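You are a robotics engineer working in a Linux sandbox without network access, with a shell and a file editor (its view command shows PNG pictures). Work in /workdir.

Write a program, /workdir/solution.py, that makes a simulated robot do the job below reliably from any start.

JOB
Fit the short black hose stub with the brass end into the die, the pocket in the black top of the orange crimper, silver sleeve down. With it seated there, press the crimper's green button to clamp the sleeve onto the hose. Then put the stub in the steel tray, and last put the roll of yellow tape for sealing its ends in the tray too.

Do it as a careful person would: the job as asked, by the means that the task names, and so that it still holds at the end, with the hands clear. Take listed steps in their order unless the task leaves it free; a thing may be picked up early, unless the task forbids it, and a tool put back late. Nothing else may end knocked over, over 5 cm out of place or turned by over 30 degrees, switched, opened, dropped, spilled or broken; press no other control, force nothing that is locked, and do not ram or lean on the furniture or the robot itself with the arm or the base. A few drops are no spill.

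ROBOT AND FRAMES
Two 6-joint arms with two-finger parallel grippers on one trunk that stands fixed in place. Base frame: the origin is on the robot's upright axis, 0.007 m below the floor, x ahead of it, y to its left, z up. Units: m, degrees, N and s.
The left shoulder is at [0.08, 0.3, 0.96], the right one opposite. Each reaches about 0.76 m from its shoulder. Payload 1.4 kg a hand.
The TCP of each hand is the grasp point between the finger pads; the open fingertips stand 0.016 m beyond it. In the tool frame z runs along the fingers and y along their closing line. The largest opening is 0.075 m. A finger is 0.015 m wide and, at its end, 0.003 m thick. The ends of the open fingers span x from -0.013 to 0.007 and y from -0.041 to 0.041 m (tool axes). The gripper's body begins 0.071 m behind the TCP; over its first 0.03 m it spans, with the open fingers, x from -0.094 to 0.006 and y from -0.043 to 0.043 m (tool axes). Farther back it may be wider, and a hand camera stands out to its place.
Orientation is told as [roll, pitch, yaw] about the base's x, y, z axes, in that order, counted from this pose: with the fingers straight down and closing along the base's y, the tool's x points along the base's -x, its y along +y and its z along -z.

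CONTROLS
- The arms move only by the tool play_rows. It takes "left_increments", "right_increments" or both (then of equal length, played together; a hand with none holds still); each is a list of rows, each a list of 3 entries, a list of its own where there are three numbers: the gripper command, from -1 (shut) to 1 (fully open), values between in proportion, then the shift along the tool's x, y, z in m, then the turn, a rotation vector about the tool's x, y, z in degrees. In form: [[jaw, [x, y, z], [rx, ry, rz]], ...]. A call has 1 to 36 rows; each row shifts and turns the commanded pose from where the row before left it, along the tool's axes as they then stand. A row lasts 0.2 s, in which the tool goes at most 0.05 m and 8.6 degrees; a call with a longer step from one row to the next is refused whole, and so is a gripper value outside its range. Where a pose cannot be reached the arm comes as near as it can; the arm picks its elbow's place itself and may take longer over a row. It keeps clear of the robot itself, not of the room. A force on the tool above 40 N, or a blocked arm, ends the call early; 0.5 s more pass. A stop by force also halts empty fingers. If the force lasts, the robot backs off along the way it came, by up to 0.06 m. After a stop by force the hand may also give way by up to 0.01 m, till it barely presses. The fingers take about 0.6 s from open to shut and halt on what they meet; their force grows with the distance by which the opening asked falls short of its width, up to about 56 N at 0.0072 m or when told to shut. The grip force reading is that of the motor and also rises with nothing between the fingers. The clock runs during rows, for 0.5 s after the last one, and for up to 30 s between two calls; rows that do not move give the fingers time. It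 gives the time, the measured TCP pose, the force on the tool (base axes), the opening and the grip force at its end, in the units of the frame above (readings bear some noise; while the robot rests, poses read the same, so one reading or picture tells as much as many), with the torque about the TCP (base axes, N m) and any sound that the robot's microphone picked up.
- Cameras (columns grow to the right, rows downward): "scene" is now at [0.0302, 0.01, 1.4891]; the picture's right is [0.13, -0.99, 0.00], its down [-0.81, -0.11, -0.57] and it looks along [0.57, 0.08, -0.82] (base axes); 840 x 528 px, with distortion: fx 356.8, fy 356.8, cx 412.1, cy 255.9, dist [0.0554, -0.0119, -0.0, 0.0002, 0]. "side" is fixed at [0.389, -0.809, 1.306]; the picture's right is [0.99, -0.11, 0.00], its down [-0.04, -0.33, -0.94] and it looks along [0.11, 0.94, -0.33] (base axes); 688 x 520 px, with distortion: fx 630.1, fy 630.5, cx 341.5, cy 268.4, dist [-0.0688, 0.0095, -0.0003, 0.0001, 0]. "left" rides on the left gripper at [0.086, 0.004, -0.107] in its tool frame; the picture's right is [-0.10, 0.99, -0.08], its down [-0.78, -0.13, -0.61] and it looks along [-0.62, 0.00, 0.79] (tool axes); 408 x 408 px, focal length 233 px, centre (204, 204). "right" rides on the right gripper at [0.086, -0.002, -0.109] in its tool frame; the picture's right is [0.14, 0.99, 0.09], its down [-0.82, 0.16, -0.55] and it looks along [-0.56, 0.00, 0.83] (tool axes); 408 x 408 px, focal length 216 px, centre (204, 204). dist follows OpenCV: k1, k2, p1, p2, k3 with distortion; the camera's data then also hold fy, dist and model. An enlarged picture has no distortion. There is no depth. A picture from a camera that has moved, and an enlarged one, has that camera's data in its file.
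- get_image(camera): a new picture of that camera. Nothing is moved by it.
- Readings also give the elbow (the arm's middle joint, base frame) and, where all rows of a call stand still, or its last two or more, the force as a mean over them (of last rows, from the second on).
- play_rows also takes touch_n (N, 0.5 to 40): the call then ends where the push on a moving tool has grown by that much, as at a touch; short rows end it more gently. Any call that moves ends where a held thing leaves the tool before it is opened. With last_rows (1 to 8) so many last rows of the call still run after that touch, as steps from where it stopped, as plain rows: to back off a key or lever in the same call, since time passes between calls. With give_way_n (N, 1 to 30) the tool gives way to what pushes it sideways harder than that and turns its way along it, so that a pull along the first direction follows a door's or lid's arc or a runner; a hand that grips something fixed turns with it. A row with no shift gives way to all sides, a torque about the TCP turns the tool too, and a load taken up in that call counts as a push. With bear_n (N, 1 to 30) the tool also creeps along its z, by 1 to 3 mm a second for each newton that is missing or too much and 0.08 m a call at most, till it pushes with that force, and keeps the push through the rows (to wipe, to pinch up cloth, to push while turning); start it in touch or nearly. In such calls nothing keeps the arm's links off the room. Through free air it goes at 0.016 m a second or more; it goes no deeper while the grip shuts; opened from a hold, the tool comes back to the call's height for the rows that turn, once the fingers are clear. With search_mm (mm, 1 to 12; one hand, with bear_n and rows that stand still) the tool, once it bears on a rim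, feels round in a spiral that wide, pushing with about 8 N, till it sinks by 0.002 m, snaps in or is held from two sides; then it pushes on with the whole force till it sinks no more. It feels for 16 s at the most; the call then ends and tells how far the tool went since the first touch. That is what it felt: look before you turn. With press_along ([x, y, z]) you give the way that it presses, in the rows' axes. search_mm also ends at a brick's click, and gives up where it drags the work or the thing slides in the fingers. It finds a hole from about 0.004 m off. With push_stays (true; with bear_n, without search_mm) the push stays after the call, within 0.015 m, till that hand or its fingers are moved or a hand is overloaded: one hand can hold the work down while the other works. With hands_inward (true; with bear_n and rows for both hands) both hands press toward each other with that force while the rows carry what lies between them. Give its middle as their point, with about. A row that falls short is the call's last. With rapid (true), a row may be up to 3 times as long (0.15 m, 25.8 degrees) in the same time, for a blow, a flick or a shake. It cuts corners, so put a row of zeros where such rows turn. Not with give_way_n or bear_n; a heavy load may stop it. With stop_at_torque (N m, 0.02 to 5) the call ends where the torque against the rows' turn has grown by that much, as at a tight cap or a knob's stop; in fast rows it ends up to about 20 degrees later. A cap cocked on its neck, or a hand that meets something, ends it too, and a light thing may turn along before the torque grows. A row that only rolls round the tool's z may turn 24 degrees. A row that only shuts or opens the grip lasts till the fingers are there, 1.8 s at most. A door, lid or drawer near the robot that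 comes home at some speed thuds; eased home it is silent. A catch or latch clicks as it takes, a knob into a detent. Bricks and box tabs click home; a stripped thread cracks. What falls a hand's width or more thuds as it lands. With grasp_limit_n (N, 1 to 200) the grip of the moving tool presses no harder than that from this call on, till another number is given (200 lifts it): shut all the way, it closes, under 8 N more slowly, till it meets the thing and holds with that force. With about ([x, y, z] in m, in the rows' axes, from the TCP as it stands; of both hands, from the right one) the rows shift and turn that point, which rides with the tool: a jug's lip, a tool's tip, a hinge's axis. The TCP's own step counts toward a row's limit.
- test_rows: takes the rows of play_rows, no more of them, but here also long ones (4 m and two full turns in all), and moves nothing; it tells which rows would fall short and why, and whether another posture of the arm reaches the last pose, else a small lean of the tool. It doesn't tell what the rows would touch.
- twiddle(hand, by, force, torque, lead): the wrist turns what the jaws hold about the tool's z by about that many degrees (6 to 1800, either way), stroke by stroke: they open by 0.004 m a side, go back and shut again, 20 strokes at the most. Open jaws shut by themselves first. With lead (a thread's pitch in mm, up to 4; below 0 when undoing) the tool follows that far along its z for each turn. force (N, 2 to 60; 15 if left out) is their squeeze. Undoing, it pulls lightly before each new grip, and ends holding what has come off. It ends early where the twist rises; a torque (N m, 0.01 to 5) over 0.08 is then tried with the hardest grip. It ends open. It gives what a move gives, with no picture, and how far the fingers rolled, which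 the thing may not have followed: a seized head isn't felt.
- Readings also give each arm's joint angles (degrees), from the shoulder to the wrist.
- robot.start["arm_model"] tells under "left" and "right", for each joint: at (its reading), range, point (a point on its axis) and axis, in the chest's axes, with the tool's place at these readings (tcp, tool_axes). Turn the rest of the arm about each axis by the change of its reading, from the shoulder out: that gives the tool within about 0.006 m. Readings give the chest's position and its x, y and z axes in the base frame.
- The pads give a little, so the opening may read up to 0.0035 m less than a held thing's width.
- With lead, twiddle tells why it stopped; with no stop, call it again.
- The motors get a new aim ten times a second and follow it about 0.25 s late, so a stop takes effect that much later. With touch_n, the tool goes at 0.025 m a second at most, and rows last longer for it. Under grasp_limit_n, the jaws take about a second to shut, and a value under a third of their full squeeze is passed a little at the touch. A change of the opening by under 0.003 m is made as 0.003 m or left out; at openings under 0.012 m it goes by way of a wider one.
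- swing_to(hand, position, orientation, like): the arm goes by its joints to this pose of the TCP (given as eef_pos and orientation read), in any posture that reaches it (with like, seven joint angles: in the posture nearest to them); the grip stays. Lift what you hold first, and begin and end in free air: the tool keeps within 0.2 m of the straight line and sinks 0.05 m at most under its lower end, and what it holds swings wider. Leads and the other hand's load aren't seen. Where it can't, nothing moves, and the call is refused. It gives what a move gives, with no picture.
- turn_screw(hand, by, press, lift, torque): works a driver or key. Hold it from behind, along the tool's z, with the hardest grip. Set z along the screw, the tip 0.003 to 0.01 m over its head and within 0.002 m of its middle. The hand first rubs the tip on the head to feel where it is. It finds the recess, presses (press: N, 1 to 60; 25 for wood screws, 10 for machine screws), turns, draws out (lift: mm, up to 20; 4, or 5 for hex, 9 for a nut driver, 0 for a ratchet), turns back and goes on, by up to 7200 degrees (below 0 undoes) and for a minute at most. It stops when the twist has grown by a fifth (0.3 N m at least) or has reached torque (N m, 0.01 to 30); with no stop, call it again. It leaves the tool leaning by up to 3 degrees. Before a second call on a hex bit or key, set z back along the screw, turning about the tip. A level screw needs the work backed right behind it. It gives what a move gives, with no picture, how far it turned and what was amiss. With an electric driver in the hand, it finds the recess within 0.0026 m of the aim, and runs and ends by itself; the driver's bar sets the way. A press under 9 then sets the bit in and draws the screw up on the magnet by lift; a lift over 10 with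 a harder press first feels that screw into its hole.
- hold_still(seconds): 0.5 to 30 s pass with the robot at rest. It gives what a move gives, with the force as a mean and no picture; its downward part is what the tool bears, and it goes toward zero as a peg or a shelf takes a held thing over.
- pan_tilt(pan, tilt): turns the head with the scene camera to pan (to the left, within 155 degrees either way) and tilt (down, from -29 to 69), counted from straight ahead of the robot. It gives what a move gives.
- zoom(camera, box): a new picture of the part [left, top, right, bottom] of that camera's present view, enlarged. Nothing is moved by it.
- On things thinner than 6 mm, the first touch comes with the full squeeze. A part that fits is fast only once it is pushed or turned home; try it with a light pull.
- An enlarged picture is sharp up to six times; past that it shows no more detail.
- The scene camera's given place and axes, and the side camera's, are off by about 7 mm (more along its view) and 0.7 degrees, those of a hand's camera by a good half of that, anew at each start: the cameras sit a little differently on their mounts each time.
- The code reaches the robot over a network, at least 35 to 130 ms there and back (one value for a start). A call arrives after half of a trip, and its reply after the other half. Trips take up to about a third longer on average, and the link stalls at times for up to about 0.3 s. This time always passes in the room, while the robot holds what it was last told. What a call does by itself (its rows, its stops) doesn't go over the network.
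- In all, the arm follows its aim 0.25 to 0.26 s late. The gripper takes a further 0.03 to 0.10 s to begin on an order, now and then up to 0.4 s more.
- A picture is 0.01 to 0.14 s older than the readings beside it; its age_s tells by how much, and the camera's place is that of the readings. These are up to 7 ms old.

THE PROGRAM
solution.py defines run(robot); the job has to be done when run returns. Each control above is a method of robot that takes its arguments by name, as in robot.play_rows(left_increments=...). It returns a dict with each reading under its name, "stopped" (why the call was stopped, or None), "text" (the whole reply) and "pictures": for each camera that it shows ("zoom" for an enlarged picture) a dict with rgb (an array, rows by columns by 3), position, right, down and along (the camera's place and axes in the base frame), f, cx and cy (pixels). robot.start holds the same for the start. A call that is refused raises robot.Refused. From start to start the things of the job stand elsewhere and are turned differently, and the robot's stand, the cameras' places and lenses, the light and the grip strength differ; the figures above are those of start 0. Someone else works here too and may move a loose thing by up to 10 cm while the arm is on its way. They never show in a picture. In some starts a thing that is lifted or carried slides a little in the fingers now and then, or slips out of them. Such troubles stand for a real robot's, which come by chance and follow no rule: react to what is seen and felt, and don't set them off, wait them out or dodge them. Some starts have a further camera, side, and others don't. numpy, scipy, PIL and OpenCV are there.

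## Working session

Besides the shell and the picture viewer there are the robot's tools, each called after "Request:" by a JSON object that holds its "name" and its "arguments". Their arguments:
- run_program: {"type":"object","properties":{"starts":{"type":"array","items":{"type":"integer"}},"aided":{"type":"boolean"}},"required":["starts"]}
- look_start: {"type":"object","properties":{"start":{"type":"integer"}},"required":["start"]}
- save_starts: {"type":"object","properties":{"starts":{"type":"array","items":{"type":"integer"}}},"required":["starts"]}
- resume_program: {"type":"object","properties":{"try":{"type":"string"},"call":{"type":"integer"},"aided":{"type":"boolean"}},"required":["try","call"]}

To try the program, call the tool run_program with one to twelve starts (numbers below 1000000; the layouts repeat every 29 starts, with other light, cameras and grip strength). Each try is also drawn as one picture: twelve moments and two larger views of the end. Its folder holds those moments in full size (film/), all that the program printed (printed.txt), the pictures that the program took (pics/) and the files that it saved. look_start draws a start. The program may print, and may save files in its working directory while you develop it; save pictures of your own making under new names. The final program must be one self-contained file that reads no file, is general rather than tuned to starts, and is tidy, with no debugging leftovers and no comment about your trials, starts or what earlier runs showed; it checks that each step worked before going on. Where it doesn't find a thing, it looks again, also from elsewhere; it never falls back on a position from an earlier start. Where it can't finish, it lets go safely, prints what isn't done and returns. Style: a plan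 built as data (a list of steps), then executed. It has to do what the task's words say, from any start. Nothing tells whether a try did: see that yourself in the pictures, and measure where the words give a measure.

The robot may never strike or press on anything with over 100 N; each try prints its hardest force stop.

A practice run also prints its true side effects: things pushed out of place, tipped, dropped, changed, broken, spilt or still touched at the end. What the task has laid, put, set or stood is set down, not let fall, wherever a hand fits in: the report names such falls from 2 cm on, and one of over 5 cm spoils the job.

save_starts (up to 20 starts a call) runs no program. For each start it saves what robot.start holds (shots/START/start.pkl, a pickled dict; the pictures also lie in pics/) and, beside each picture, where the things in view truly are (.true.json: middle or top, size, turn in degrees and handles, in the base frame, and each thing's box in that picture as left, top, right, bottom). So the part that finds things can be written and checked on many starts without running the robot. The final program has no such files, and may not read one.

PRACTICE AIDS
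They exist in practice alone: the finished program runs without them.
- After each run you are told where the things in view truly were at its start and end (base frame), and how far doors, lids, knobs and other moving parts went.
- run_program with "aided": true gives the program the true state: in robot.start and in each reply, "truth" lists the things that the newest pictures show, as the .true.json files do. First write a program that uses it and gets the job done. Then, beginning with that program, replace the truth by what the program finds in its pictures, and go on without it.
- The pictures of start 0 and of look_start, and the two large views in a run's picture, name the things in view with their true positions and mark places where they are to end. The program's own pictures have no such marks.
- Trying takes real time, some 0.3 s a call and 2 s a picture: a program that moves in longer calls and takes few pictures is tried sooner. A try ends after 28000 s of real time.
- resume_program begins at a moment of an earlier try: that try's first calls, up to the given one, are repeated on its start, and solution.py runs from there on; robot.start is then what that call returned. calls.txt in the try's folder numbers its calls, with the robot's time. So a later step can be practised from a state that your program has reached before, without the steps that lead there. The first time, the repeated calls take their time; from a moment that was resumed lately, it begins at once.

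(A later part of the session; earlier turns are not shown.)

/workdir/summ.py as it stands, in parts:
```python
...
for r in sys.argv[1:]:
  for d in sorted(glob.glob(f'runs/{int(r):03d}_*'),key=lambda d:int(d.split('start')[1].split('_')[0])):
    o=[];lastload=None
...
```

Request:
{"name": "run_program", "arguments": {"starts": [1005,1006,1007,1008,1009,1010,1011,1012,1013,1014,1015,1016]}}

```text
start 1005: the program ran to its end; ended at 243 s after 164 calls; force stops 0; side effects: none; picture: runs/043_start1005/film.png
truly, at the start (base frame, m): hydraulic hose stub middle [0.445, -0.052, 0.956], turned -98.0 degrees; crimp button middle [0.571, -0.216, 0.912], slid to -0.0 (shut 0.0, open 0.004); parts tray middle [0.442, 0.154, 0.893], turned 67.0 degrees; electrical tape roll middle [0.537, 0.39, 0.885], turned 142.0 degrees; rusty brake rotor middle [0.471, -0.642, 0.893], turned 133.0 degrees; crimper jaw middle [0.674, -0.157, 0.954], slid to 0.0 (shut 0.0, open 0.018); wheel spacer middle [0.708, 0.376, 0.883], turned 127.0 degrees
truly, at the end (base frame, m): hydraulic hose stub middle [0.43, 0.126, 0.891], turned -160.0 degrees; crimper die top [0.677, -0.123, 0.936], turned -94.0 degrees; crimp button middle [0.571, -0.216, 0.912], slid to -0.0 (shut 0.0, open 0.004); parts tray middle [0.444, 0.162, 0.893], turned 67.0 degrees; electrical tape roll middle [0.474, 0.202, 0.889], turned 143.0 degrees; rusty brake rotor middle [0.471, -0.642, 0.893], turned 133.0 degrees; drill chuck middle [0.666, 0.58, 1.167], turned to 0.0 degrees (shut 0.0, open 360.0); drill press switch middle [0.603, 0.584, 1.346], turned to 0.0 degrees (shut 0.0, open 90.0)
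truly, parts that move: crimp button slides from 0 (shut) to 4 (open) mm: -0 at the start, -0 to 4 on the way, -0 at the end; crimper jaw slides from 0 (shut) to 18 (open) mm: 0 at the start, 0 to 13.8 on the way, 0.8 at the end; drill chuck turns from 0 (shut) to 360 (open) degrees: 0 at the start, 0 to 0 on the way, 0 at the end; drill press switch turns from 0 (shut) to 90 (open) degrees: 0 at the start, 0 to 0 on the way, 0 at the end; drill quill slides from 0 (shut) to 85 (open) mm: -0 at the start, -0 to -0 on the way, -0 at the end; drill feed lever turns from 0 (shut) to 85 (open) degrees: -0 at the start, -0 to -0 on the way, -0 at the end
Done: check the hands' cameras.
Done: find the crimper.
Done: calibrate the arms.
Done: find the tray, the tape and the stub.
Done: pick up the stub.
Done: seat the stub in the die.
Done: bring the hand to the button.
Done: see that the stub is seated.
Done: press the green button.
Done: see that the stub stayed seated.
Done: take the clamped stub.
Done: lay the stub in the tray.
Done: see that the stub is in the tray.
Done: find the tape and bring it in reach.
Done: pick up the tape.
Done: lay the tape in the tray.
Done: see that the tape is in the tray.
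Done: clear the hands.

start 1006: the program ran to its end; ended at 253 s after 159 calls; force stops 0; side effects: none; picture: runs/043_start1006/film.png
truly, at the start (base frame, m): hydraulic hose stub middle [0.464, -0.125, 0.968], turned -90.0 degrees; crimper die top [0.7, -0.207, 0.947], turned -96.0 degrees; crimp button middle [0.59, -0.295, 0.923], slid to -0.0 (shut 0.0, open 0.004); parts tray middle [0.499, 0.071, 0.904], turned 50.0 degrees; electrical tape roll middle [0.521, 0.29, 0.896], turned 167.0 degrees; rusty brake rotor middle [0.48, -0.629, 0.905], turned 26.0 degrees; wheel spacer middle [0.783, 0.211, 0.895], turned 94.0 degrees; crimper jaw middle [0.696, -0.242, 0.966], slid to 0.0 (shut 0.0, open 0.018)
truly, at the end (base frame, m): hydraulic hose stub middle [0.475, 0.037, 0.903], turned -171.0 degrees; crimper die top [0.7, -0.207, 0.947], turned -96.0 degrees; crimp button middle [0.59, -0.295, 0.923], slid to -0.0 (shut 0.0, open 0.004); parts tray middle [0.498, 0.071, 0.904], turned 50.0 degrees; electrical tape roll middle [0.516, 0.125, 0.9], turned 152.0 degrees; rusty brake rotor middle [0.48, -0.629, 0.905], turned 26.0 degrees
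truly, parts that move: crimp button slides from 0 (shut) to 4 (open) mm: -0 at the start, -0 to 3.2 on the way, -0 at the end; crimper jaw slides from 0 (shut) to 18 (open) mm: 0 at the start, 0 to 14.2 on the way, 0.7 at the end; drill chuck turns from 0 (shut) to 360 (open) degrees: 0 at the start, 0 to 0 on the way, 0 at the end; drill press switch turns from 0 (shut) to 90 (open) degrees: 0 at the start, 0 to 0 on the way, 0 at the end; drill quill slides from 0 (shut) to 85 (open) mm: -0 at the start, -0 to -0 on the way, -0 at the end; drill feed lever turns from 0 (shut) to 85 (open) degrees: -0 at the start, -0 to -0 on the way, -0 at the end
Done: check the hands' cameras.
Done: find the crimper.
Done: calibrate the arms.
Done: find the tray, the tape and the stub.
Done: pick up the stub.
Done: seat the stub in the die.
Done: bring the hand to the button.
Done: see that the stub is seated.
Done: press the green button.
Done: see that the stub stayed seated.
Done: take the clamped stub.
Done: lay the stub in the tray.
Done: see that the stub is in the tray.
Done: find the tape and bring it in reach.
Done: pick up the tape.
Done: lay the tape in the tray.
Done: see that the tape is in the tray.
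Done: clear the hands.

start 1007: the program ran to its end; ended at 243 s after 157 calls; force stops 0; side effects: none; picture: runs/043_start1007/film.png
truly, at the start (base frame, m): hydraulic hose stub middle [0.56, -0.119, 0.965], turned -89.0 degrees; crimp button middle [0.708, -0.262, 0.92], slid to -0.0 (shut 0.0, open 0.004); parts tray middle [0.565, 0.118, 0.902], turned -85.0 degrees; electrical tape roll middle [0.547, 0.341, 0.894], turned 10.0 degrees; wheel spacer middle [0.792, 0.297, 0.892], turned 89.0 degrees; rusty brake rotor middle [0.701, -0.592, 0.902], turned 64.0 degrees; crimper jaw middle [0.803, -0.191, 0.963], slid to 0.0 (shut 0.0, open 0.018)
truly, at the end (base frame, m): hydraulic hose stub middle [0.595, 0.117, 0.9], turned 33.0 degrees; crimp button middle [0.708, -0.262, 0.92], slid to -0.0 (shut 0.0, open 0.004); parts tray middle [0.565, 0.118, 0.902], turned -85.0 degrees; electrical tape roll middle [0.55, 0.073, 0.898], turned -18.0 degrees; drill chuck middle [0.696, 0.538, 1.176], turned to 0.0 degrees (shut 0.0, open 360.0); drill press switch middle [0.633, 0.534, 1.354], turned to -0.0 degrees (shut 0.0, open 90.0)
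truly, parts that move: crimp button slides from 0 (shut) to 4 (open) mm: -0 at the start, -0 to 4 on the way, -0 at the end; crimper jaw slides from 0 (shut) to 18 (open) mm: 0 at the start, 0 to 14.2 on the way, 0.7 at the end; drill press switch turns from 0 (shut) to 90 (open) degrees: -0 at the start, -0 to -0 on the way, -0 at the end; drill chuck turns from 0 (shut) to 360 (open) degrees: 0 at the start, 0 to 0 on the way, 0 at the end; drill quill slides from 0 (shut) to 85 (open) mm: -0 at the start, -0 to -0 on the way, -0 at the end
Done: check the hands' cameras.
Done: find the crimper.
Done: calibrate the arms.
Done: find the tray, the tape and the stub.
Done: pick up the stub.
Done: seat the stub in the die.
Done: bring the hand to the button.
Done: see that the stub is seated.
Done: press the green button.
Done: see that the stub stayed seated.
Done: take the clamped stub.
Done: lay the stub in the tray.
Done: see that the stub is in the tray.
Done: find the tape and bring it in reach.
Done: pick up the tape.
Done: lay the tape in the tray.
Done: see that the tape is in the tray.
Done: clear the hands.

start 1008: the program ran to its end; ended at 275 s after 183 calls; force stops 0; side effects: none; picture: runs/043_start1008/film.png
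truly, at the start (base frame, m): hydraulic hose stub middle [0.49, -0.007, 0.966], turned -85.0 degrees; crimp button middle [0.644, -0.147, 0.921], slid to -0.0 (shut 0.0, open 0.004); parts tray middle [0.473, 0.195, 0.902], turned 97.0 degrees; electrical tape roll middle [0.43, 0.442, 0.894], turned -118.0 degrees; rusty brake rotor middle [0.682, -0.548, 0.903], turned 148.0 degrees; wheel spacer middle [0.667, 0.42, 0.893], turned 105.0 degrees; crimper jaw middle [0.735, -0.071, 0.964], slid to 0.0 (shut 0.0, open 0.018)
truly, at the end (base frame, m): hydraulic hose stub middle [0.482, 0.182, 0.9], turned 26.0 degrees; crimp button middle [0.644, -0.147, 0.921], slid to -0.0 (shut 0.0, open 0.004); parts tray middle [0.474, 0.197, 0.902], turned 97.0 degrees; electrical tape roll middle [0.461, 0.124, 0.898], turned -145.0 degrees; drill chuck middle [0.591, 0.652, 1.176], turned to 0.0 degrees (shut 0.0, open 360.0); drill press switch middle [0.529, 0.645, 1.355], turned to 0.0 degrees (shut 0.0, open 90.0); drill quill middle [0.591, 0.652, 1.3], slid to -0.0 (shut 0.0, open 0.085)
truly, parts that move: crimp button slides from 0 (shut) to 4 (open) mm: -0 at the start, -0 to 4 on the way, -0 at the end; crimper jaw slides from 0 (shut) to 18 (open) mm: 0 at the start, 0 to 13.4 on the way, 0.8 at the end; drill chuck turns from 0 (shut) to 360 (open) degrees: 0 at the start, 0 to 0 on the way, 0 at the end; drill press switch turns from 0 (shut) to 90 (open) degrees: 0 at the start, 0 to 0 on the way, 0 at the end; drill quill slides from 0 (shut) to 85 (open) mm: -0 at the start, -0 to -0 on the way, -0 at the end; drill feed lever turns from 0 (shut) to 85 (open) degrees: -0 at the start, -0 to -0 on the way, -0 at the end
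Done: check the hands' cameras.
Done: find the crimper.
Done: calibrate the arms.
Done: find the tray, the tape and the stub.
Done: pick up the stub.
Done: seat the stub in the die.
Done: bring the hand to the button.
Done: see that the stub is seated.
Done: press the green button.
Done: see that the stub stayed seated.
Done: take the clamped stub.
Done: lay the stub in the tray.
Done: see that the stub is in the tray.
Done: find the tape and bring it in reach.
Done: pick up the tape.
Done: lay the tape in the tray.
Done: see that the tape is in the tray.
Done: clear the hands.

start 1009: the program ran to its end; ended at 236 s after 151 calls; force stops 0; side effects: none; picture: runs/043_start1009/film.png
truly, at the start (base frame, m): hydraulic hose stub middle [0.428, -0.022, 0.965], turned -93.0 degrees; crimp button middle [0.575, -0.176, 0.92], slid to -0.0 (shut 0.0, open 0.004); parts tray middle [0.486, 0.242, 0.901], turned 79.0 degrees; electrical tape roll middle [0.426, 0.452, 0.893], turned 102.0 degrees; wheel spacer middle [0.639, 0.403, 0.892], turned 111.0 degrees; rusty brake rotor middle [0.52, -0.601, 0.902], turned 59.0 degrees; crimper jaw middle [0.673, -0.109, 0.963], slid to 0.0 (shut 0.0, open 0.018)
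truly, at the end (base frame, m): hydraulic hose stub middle [0.514, 0.236, 0.9], turned 20.0 degrees; crimp button middle [0.575, -0.176, 0.92], slid to -0.0 (shut 0.0, open 0.004); parts tray middle [0.486, 0.242, 0.901], turned 79.0 degrees; electrical tape roll middle [0.456, 0.191, 0.897], turned 59.0 degrees; rusty brake rotor middle [0.52, -0.601, 0.902], turned 59.0 degrees; drill chuck middle [0.604, 0.624, 1.176], turned to 0.0 degrees (shut 0.0, open 360.0); drill press switch middle [0.542, 0.624, 1.354], turned to 0.0 degrees (shut 0.0, open 90.0); drill quill middle [0.604, 0.624, 1.299], slid to -0.0 (shut 0.0, open 0.085)
truly, parts that move: crimp button slides from 0 (shut) to 4 (open) mm: -0 at the start, -0 to 4 on the way, -0 at the end; crimper jaw slides from 0 (shut) to 18 (open) mm: 0 at the start, 0 to 14.2 on the way, 0.7 at the end; drill chuck turns from 0 (shut) to 360 (open) degrees: 0 at the start, 0 to 0 on the way, 0 at the end; drill press switch turns from 0 (shut) to 90 (open) degrees: 0 at the start, 0 to 0 on the way, 0 at the end; drill quill slides from 0 (shut) to 85 (open) mm: -0 at the start, -0 to -0 on the way, -0 at the end; drill feed lever turns from 0 (shut) to 85 (open) degrees: -0 at the start, -0 to -0 on the way, -0 at the end
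Done: check the hands' cameras.
Done: find the crimper.
Done: calibrate the arms.
Done: find the tray, the tape and the stub.
Done: pick up the stub.
Done: seat the stub in the die.
Done: bring the hand to the button.
Done: see that the stub is seated.
Done: press the green button.
Done: see that the stub stayed seated.
Done: take the clamped stub.
Done: lay the stub in the tray.
Done: see that the stub is in the tray.
Done: find the tape and bring it in reach.
Done: pick up the tape.
Done: lay the tape in the tray.
Done: see that the tape is in the tray.
Done: clear the hands.

start 1010: the program ran to its end; ended at 315 s after 238 calls; force stops 0; side effects: none; picture: runs/043_start1010/film.png
truly, at the start (base frame, m): hydraulic hose stub middle [0.484, -0.005, 0.958], turned -92.0 degrees; crimper die top [0.732, -0.035, 0.937], turned -84.0 degrees; crimp button middle [0.644, -0.145, 0.913], slid to -0.0 (shut 0.0, open 0.004); parts tray middle [0.489, 0.197, 0.894], turned 100.0 degrees; electrical tape roll middle [0.396, 0.482, 0.886], turned 25.0 degrees; rusty brake rotor middle [0.668, -0.564, 0.895], turned 71.0 degrees; crimper jaw middle [0.735, -0.069, 0.956], slid to 0.0 (shut 0.0, open 0.018); wheel spacer middle [0.737, 0.386, 0.885], turned 62.0 degrees
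truly, at the end (base frame, m): hydraulic hose stub middle [0.487, 0.178, 0.892], turned -152.0 degrees; crimp button middle [0.644, -0.145, 0.913], slid to -0.0 (shut 0.0, open 0.004); parts tray middle [0.489, 0.198, 0.894], turned 100.0 degrees; electrical tape roll middle [0.506, 0.269, 0.89], turned 27.0 degrees; drill chuck middle [0.595, 0.654, 1.168], turned to 0.0 degrees (shut 0.0, open 360.0); drill press switch middle [0.533, 0.648, 1.347], turned to 0.0 degrees (shut 0.0, open 90.0); drill quill middle [0.595, 0.654, 1.292], slid to -0.0 (shut 0.0, open 0.085)
truly, parts that move: crimp button slides from 0 (shut) to 4 (open) mm: -0 at the start, -0 to 3.3 on the way, -0 at the end; crimper jaw slides from 0 (shut) to 18 (open) mm: 0 at the start, 0 to 14.2 on the way, 0.7 at the end; drill chuck turns from 0 (shut) to 360 (open) degrees: 0 at the start, 0 to 0 on the way, 0 at the end; drill press switch turns from 0 (shut) to 90 (open) degrees: 0 at the start, 0 to 0 on the way, 0 at the end; drill quill slides from 0 (shut) to 85 (open) mm: -0 at the start, -0 to -0 on the way, -0 at the end
Done: check the hands' cameras.
Done: find the crimper.
Done: calibrate the arms.
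Done: find the tray, the tape and the stub.
Done: pick up the stub.
Could not seat the stub in the die: the sleeve caught on the die's edge.
Done: pick up the stub.
Done: seat the stub in the die.
Done: bring the hand to the button.
Done: see that the stub is seated.
Done: press the green button.
Done: see that the stub stayed seated.
Done: take the clamped stub.
Done: lay the stub in the tray.
Done: see that the stub is in the tray.
Done: find the tape and bring it in reach.
Could not pick up the tape: the roll slipped out of the fingers.
Done: find the tape and bring it in reach.
Done: pick up the tape.
Done: lay the tape in the tray.
Done: see that the tape is in the tray.
Done: clear the hands.

start 1011: the program ran to its end; ended at 245 s after 155 calls; force stops 0; side effects: none; picture: runs/043_start1011/film.png
truly, at the start (base frame, m): hydraulic hose stub middle [0.413, -0.054, 0.966], turned -93.0 degrees; crimper die top [0.651, -0.121, 0.945], turned -94.0 degrees; crimp button middle [0.545, -0.214, 0.921], slid to -0.0 (shut 0.0, open 0.004); parts tray middle [0.428, 0.131, 0.902], turned -88.0 degrees; electrical tape roll middle [0.496, 0.369, 0.894], turned 131.0 degrees; rusty brake rotor middle [0.448, -0.535, 0.903], turned 54.0 degrees; wheel spacer middle [0.683, 0.384, 0.893], turned 28.0 degrees
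truly, at the end (base frame, m): hydraulic hose stub middle [0.414, 0.107, 0.9], turned -154.0 degrees; crimper die top [0.651, -0.121, 0.945], turned -94.0 degrees; crimp button middle [0.545, -0.214, 0.921], slid to -0.0 (shut 0.0, open 0.004); parts tray middle [0.427, 0.131, 0.902], turned -88.0 degrees; electrical tape roll middle [0.447, 0.182, 0.898], turned 110.0 degrees; rusty brake rotor middle [0.448, -0.535, 0.903], turned 54.0 degrees; drill chuck middle [0.636, 0.582, 1.176], turned to 0.0 degrees (shut 0.0, open 360.0); drill press switch middle [0.574, 0.586, 1.355], turned to -0.0 degrees (shut 0.0, open 90.0); drill quill middle [0.636, 0.582, 1.3], slid to -0.0 (shut 0.0, open 0.085)
truly, parts that move: crimp button slides from 0 (shut) to 4 (open) mm: -0 at the start, -0 to 4 on the way, -0 at the end; drill chuck turns from 0 (shut) to 360 (open) degrees: 0 at the start, 0 to 0 on the way, 0 at the end; drill press switch turns from 0 (shut) to 90 (open) degrees: -0 at the start, -0 to -0 on the way, -0 at the end; drill quill slides from 0 (shut) to 85 (open) mm: -0 at the start, -0 to -0 on the way, -0 at the end; drill feed lever turns from 0 (shut) to 85 (open) degrees: -0 at the start, -0 to -0 on the way, -0 at the end; crimper jaw slides from 0 (shut) to 18 (open) mm: 0 at the start, 0 to 13.6 on the way, 0.6 at the end
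Done: check the hands' cameras.
Done: find the crimper.
Done: calibrate the arms.
Done: find the tray, the tape and the stub.
Done: pick up the stub.
Done: seat the stub in the die.
Done: bring the hand to the button.
Done: see that the stub is seated.
Done: press the green button.
Done: see that the stub stayed seated.
Done: take the clamped stub.
Done: lay the stub in the tray.
Done: see that the stub is in the tray.
Done: find the tape and bring it in reach.
Done: pick up the tape.
Done: lay the tape in the tray.
Done: see that the tape is in the tray.
Done: clear the hands.

start 1012: the program ran to its end; ended at 261 s after 172 calls; force stops 0; side effects: none; picture: runs/043_start1012/film.png
truly, at the start (base frame, m): hydraulic hose stub middle [0.47, -0.053, 0.965], turned -97.0 degrees; crimp button middle [0.595, -0.223, 0.92], slid to -0.0 (shut 0.0, open 0.004); parts tray middle [0.508, 0.129, 0.902], turned 69.0 degrees; electrical tape roll middle [0.569, 0.314, 0.894], turned -54.0 degrees; rusty brake rotor middle [0.511, -0.548, 0.902], turned 141.0 degrees; crimper jaw middle [0.7, -0.166, 0.963], slid to 0.0 (shut 0.0, open 0.018); wheel spacer middle [0.729, 0.372, 0.892], turned 111.0 degrees
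truly, at the end (base frame, m): hydraulic hose stub middle [0.5, 0.116, 0.9], turned -164.0 degrees; crimp button middle [0.595, -0.223, 0.92], slid to -0.0 (shut 0.0, open 0.004); parts tray middle [0.508, 0.129, 0.902], turned 69.0 degrees; electrical tape roll middle [0.546, 0.172, 0.898], turned -71.0 degrees; rusty brake rotor middle [0.511, -0.548, 0.902], turned 141.0 degrees
truly, parts that move: crimp button slides from 0 (shut) to 4 (open) mm: -0 at the start, -0 to 4 on the way, -0 at the end; crimper jaw slides from 0 (shut) to 18 (open) mm: 0 at the start, 0 to 13.7 on the way, 0.7 at the end; drill chuck turns from 0 (shut) to 360 (open) degrees: 0 at the start, 0 to 0 on the way, 0 at the end; drill press switch turns from 0 (shut) to 90 (open) degrees: 0 at the start, 0 to 0 on the way, 0 at the end; drill quill slides from 0 (shut) to 85 (open) mm: -0 at the start, -0 to -0 on the way, -0 at the end
Done: check the hands' cameras.
Done: find the crimper.
Done: calibrate the arms.
Done: find the tray, the tape and the stub.
Done: pick up the stub.
Done: seat the stub in the die.
Done: bring the hand to the button.
Done: see that the stub is seated.
Done: press the green button.
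Done: see that the stub stayed seated.
Done: take the clamped stub.
Done: lay the stub in the tray.
Done: see that the stub is in the tray.
Done: find the tape and bring it in reach.
Done: pick up the tape.
Done: lay the tape in the tray.
Done: see that the tape is in the tray.
Done: clear the hands.

start 1013: the program ran to its end; ended at 227 s after 153 calls; force stops 0; side effects: none; picture: runs/043_start1013/film.png
truly, at the start (base frame, m): hydraulic hose stub middle [0.465, 0.009, 0.967], turned -93.0 degrees; crimp button middle [0.614, -0.134, 0.922], slid to -0.0 (shut 0.0, open 0.004); parts tray middle [0.478, 0.203, 0.903], turned 84.0 degrees; electrical tape roll middle [0.443, 0.5, 0.895], turned 42.0 degrees; rusty brake rotor middle [0.634, -0.47, 0.904], turned 45.0 degrees; wheel spacer middle [0.681, 0.493, 0.894], turned 66.0 degrees
truly, at the end (base frame, m): hydraulic hose stub middle [0.466, 0.181, 0.901], turned -159.0 degrees; crimp button middle [0.614, -0.134, 0.922], slid to -0.0 (shut 0.0, open 0.004); parts tray middle [0.477, 0.204, 0.903], turned 84.0 degrees; electrical tape roll middle [0.509, 0.251, 0.899], turned 11.0 degrees; drill chuck middle [0.608, 0.667, 1.177], turned to 0.0 degrees (shut 0.0, open 360.0); drill press switch middle [0.545, 0.663, 1.356], turned to 0.0 degrees (shut 0.0, open 90.0); drill quill middle [0.608, 0.667, 1.301], slid to -0.0 (shut 0.0, open 0.085)
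truly, parts that move: crimp button slides from 0 (shut) to 4 (open) mm: -0 at the start, -0 to 2.9 on the way, -0 at the end; drill chuck turns from 0 (shut) to 360 (open) degrees: 0 at the start, 0 to 0 on the way, 0 at the end; drill press switch turns from 0 (shut) to 90 (open) degrees: 0 at the start, 0 to 0 on the way, 0 at the end; drill quill slides from 0 (shut) to 85 (open) mm: -0 at the start, -0 to -0 on the way, -0 at the end; crimper jaw slides from 0 (shut) to 18 (open) mm: 0 at the start, 0 to 14.2 on the way, 0.7 at the end
Done: check the hands' cameras.
Done: find the crimper.
Done: calibrate the arms.
Done: find the tray, the tape and the stub.
Done: pick up the stub.
Done: seat the stub in the die.
Done: bring the hand to the button.
Done: see that the stub is seated.
Done: press the green button.
Done: see that the stub stayed seated.
Done: take the clamped stub.
Done: lay the stub in the tray.
Done: see that the stub is in the tray.
Done: find the tape and bring it in reach.
Done: pick up the tape.
Done: lay the tape in the tray.
Done: see that the tape is in the tray.
Done: clear the hands.

start 1014: the program ran to its end; ended at 238 s after 164 calls; force stops 0; side effects: none; picture: runs/043_start1014/film.png
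truly, at the start (base frame, m): hydraulic hose stub middle [0.44, -0.025, 0.957], turned -80.0 degrees; crimper die top [0.68, -0.064, 0.936], turned -87.0 degrees; crimp button middle [0.587, -0.169, 0.912], slid to -0.0 (shut 0.0, open 0.004); parts tray middle [0.462, 0.169, 0.893], turned -98.0 degrees; electrical tape roll middle [0.42, 0.379, 0.885], turned 96.0 degrees; rusty brake rotor middle [0.569, -0.486, 0.894], turned 114.0 degrees; wheel spacer middle [0.605, 0.426, 0.884], turned 97.0 degrees; crimper jaw middle [0.682, -0.098, 0.955], slid to 0.0 (shut 0.0, open 0.018)
truly, at the end (base frame, m): hydraulic hose stub middle [0.458, 0.147, 0.891], turned -158.0 degrees; crimper die top [0.68, -0.064, 0.936], turned -87.0 degrees; crimp button middle [0.587, -0.169, 0.912], slid to -0.0 (shut 0.0, open 0.004); parts tray middle [0.462, 0.169, 0.893], turned -98.0 degrees; electrical tape roll middle [0.492, 0.22, 0.889], turned 67.0 degrees; drill chuck middle [0.579, 0.632, 1.168], turned to 0.0 degrees (shut 0.0, open 360.0); drill press switch middle [0.517, 0.628, 1.346], turned to 0.0 degrees (shut 0.0, open 90.0); rusty brake rotor middle [0.569, -0.486, 0.894], turned 114.0 degrees; drill quill middle [0.579, 0.632, 1.291], slid to -0.0 (shut 0.0, open 0.085); wheel spacer middle [0.605, 0.426, 0.884], turned 97.0 degrees
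truly, parts that move: crimp button slides from 0 (shut) to 4 (open) mm: -0 at the start, -0 to 4 on the way, -0 at the end; crimper jaw slides from 0 (shut) to 18 (open) mm: 0 at the start, 0 to 14.1 on the way, 0.7 at the end; drill chuck turns from 0 (shut) to 360 (open) degrees: 0 at the start, 0 to 0 on the way, 0 at the end; drill press switch turns from 0 (shut) to 90 (open) degrees: 0 at the start, 0 to 0 on the way, 0 at the end; drill quill slides from 0 (shut) to 85 (open) mm: -0 at the start, -0 to -0 on the way, -0 at the end; drill feed lever turns from 0 (shut) to 85 (open) degrees: -0 at the start, -0 to -0 on the way, -0 at the end
Done: check the hands' cameras.
Done: find the crimper.
Done: calibrate the arms.
Done: find the tray, the tape and the stub.
Done: pick up the stub.
Done: seat the stub in the die.
Done: bring the hand to the button.
Done: see that the stub is seated.
Done: press the green button.
Done: see that the stub stayed seated.
Done: take the clamped stub.
Done: lay the stub in the tray.
Done: see that the stub is in the tray.
Done: find the tape and bring it in reach.
Done: pick up the tape.
Done: lay the tape in the tray.
Done: see that the tape is in the tray.
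Done: clear the hands.

start 1015: the program ran to its end; ended at 247 s after 159 calls; force stops 0; side effects: none; picture: runs/043_start1015/film.png
truly, at the start (base frame, m): hydraulic hose stub middle [0.474, -0.128, 0.968], turned -103.0 degrees; crimper die top [0.707, -0.205, 0.947], turned -95.0 degrees; crimp button middle [0.6, -0.296, 0.923], slid to -0.0 (shut 0.0, open 0.004); parts tray middle [0.499, 0.127, 0.904], turned -7.0 degrees; electrical tape roll middle [0.514, 0.281, 0.896], turned 26.0 degrees; rusty brake rotor middle [0.496, -0.617, 0.905], turned 88.0 degrees; wheel spacer middle [0.766, 0.205, 0.895], turned 37.0 degrees; crimper jaw middle [0.704, -0.24, 0.966], slid to 0.0 (shut 0.0, open 0.018)
truly, at the end (base frame, m): hydraulic hose stub middle [0.483, 0.136, 0.902], turned 64.0 degrees; crimper die top [0.707, -0.205, 0.947], turned -95.0 degrees; crimp button middle [0.6, -0.296, 0.923], slid to -0.0 (shut 0.0, open 0.004); parts tray middle [0.501, 0.127, 0.904], turned -6.0 degrees; electrical tape roll middle [0.56, 0.148, 0.9], turned 58.0 degrees; rusty brake rotor middle [0.496, -0.617, 0.905], turned 88.0 degrees; drill chuck middle [0.707, 0.497, 1.179], turned to 0.0 degrees (shut 0.0, open 360.0)
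truly, parts that move: crimp button slides from 0 (shut) to 4 (open) mm: -0 at the start, -0 to 2.8 on the way, -0 at the end; crimper jaw slides from 0 (shut) to 18 (open) mm: 0 at the start, 0 to 13.8 on the way, 0.6 at the end; drill chuck turns from 0 (shut) to 360 (open) degrees: 0 at the start, 0 to 0 on the way, 0 at the end; drill press switch turns from 0 (shut) to 90 (open) degrees: 0 at the start, 0 to 0 on the way, 0 at the end; drill quill slides from 0 (shut) to 85 (open) mm: -0 at the start, -0 to -0 on the way, -0 at the end
Done: check the hands' cameras.
Done: find the crimper.
Done: calibrate the arms.
Done: find the tray, the tape and the stub.
Done: pick up the stub.
Done: seat the stub in the die.
Done: bring the hand to the button.
Done: see that the stub is seated.
Done: press the green button.
Done: see that the stub stayed seated.
Done: take the clamped stub.
Done: lay the stub in the tray.
Done: see that the stub is in the tray.
Done: find the tape and bring it in reach.
Done: pick up the tape.
Done: lay the tape in the tray.
Done: see that the tape is in the tray.
Done: clear the hands.

start 1016: the program ran to its end; ended at 235 s after 158 calls; force stops 0; side effects: none; picture: runs/043_start1016/film.png
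truly, at the start (base frame, m): hydraulic hose stub middle [0.462, -0.014, 0.97], turned -87.0 degrees; crimp button middle [0.616, -0.15, 0.925], slid to -0.0 (shut 0.0, open 0.004); parts tray middle [0.448, 0.183, 0.906], turned -109.0 degrees; electrical tape roll middle [0.484, 0.388, 0.898], turned -62.0 degrees; wheel spacer middle [0.618, 0.459, 0.897], turned 145.0 degrees; rusty brake rotor middle [0.602, -0.51, 0.907], turned 93.0 degrees
truly, at the end (base frame, m): hydraulic hose stub middle [0.462, 0.169, 0.905], turned -159.0 degrees; crimp button middle [0.616, -0.15, 0.925], slid to -0.0 (shut 0.0, open 0.004); parts tray middle [0.448, 0.185, 0.906], turned -109.0 degrees; electrical tape roll middle [0.409, 0.139, 0.902], turned -95.0 degrees; drill chuck middle [0.572, 0.649, 1.181], turned to 0.0 degrees (shut 0.0, open 360.0); drill press switch middle [0.51, 0.643, 1.359], turned to 0.0 degrees (shut 0.0, open 90.0); drill quill middle [0.572, 0.649, 1.304], slid to -0.0 (shut 0.0, open 0.085); rusty brake rotor middle [0.602, -0.51, 0.907], turned 93.0 degrees; wheel spacer middle [0.618, 0.459, 0.897], turned 145.0 degrees
truly, parts that move: crimp button slides from 0 (shut) to 4 (open) mm: -0 at the start, -0 to 4 on the way, -0 at the end; drill chuck turns from 0 (shut) to 360 (open) degrees: 0 at the start, 0 to 0 on the way, 0 at the end; drill press switch turns from 0 (shut) to 90 (open) degrees: 0 at the start, 0 to 0 on the way, 0 at the end; drill quill slides from 0 (shut) to 85 (open) mm: -0 at the start, -0 to -0 on the way, -0 at the end; crimper jaw slides from 0 (shut) to 18 (open) mm: 0 at the start, 0 to 13.4 on the way, 0.7 at the end
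Done: check the hands' cameras.
Done: find the crimper.
Done: calibrate the arms.
Done: find the tray, the tape and the stub.
Done: pick up the stub.
Done: seat the stub in the die.
Done: bring the hand to the button.
Done: see that the stub is seated.
Done: press the green button.
Done: see that the stub stayed seated.
Done: take the clamped stub.
Done: lay the stub in the tray.
Done: see that the stub is in the tray.
Done: find the tape and bring it in reach.
Done: pick up the tape.
Done: lay the tape in the tray.
Done: see that the tape is in the tray.
Done: clear the hands.
```

```bash
cd /workdir && cp solution.py final_candidate2.txt && cat > ends.py <<'E'
import cv2,glob,sys,numpy as np
A=[]
for r in sys.argv[1:]:
    for d in sorted(glob.glob(f'runs/{int(r):03d}_*')):
        f=sorted(glob.glob(d+'/film/*.png'))[-1];im=cv2.imread(f);h,w=im.shape[:2]
        im=cv2.resize(im[int(h*.25):int(h*.72),int(w*.25):int(w*.75)],(340,200),interpolation=cv2.INTER_AREA)
        cv2.putText(im,d.split('start')[1],(4,16),0,.55,(0,255,255),2);A.append(im)
A+=[A[0]*0]*(-len(A)%4)
cv2.imwrite('/tmp/e.png',np.vstack([np.hstack(A[i:i+4]) for i in range(0,len(A),4)]))
E
python3 ends.py 43
```

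```text
(no output)
```

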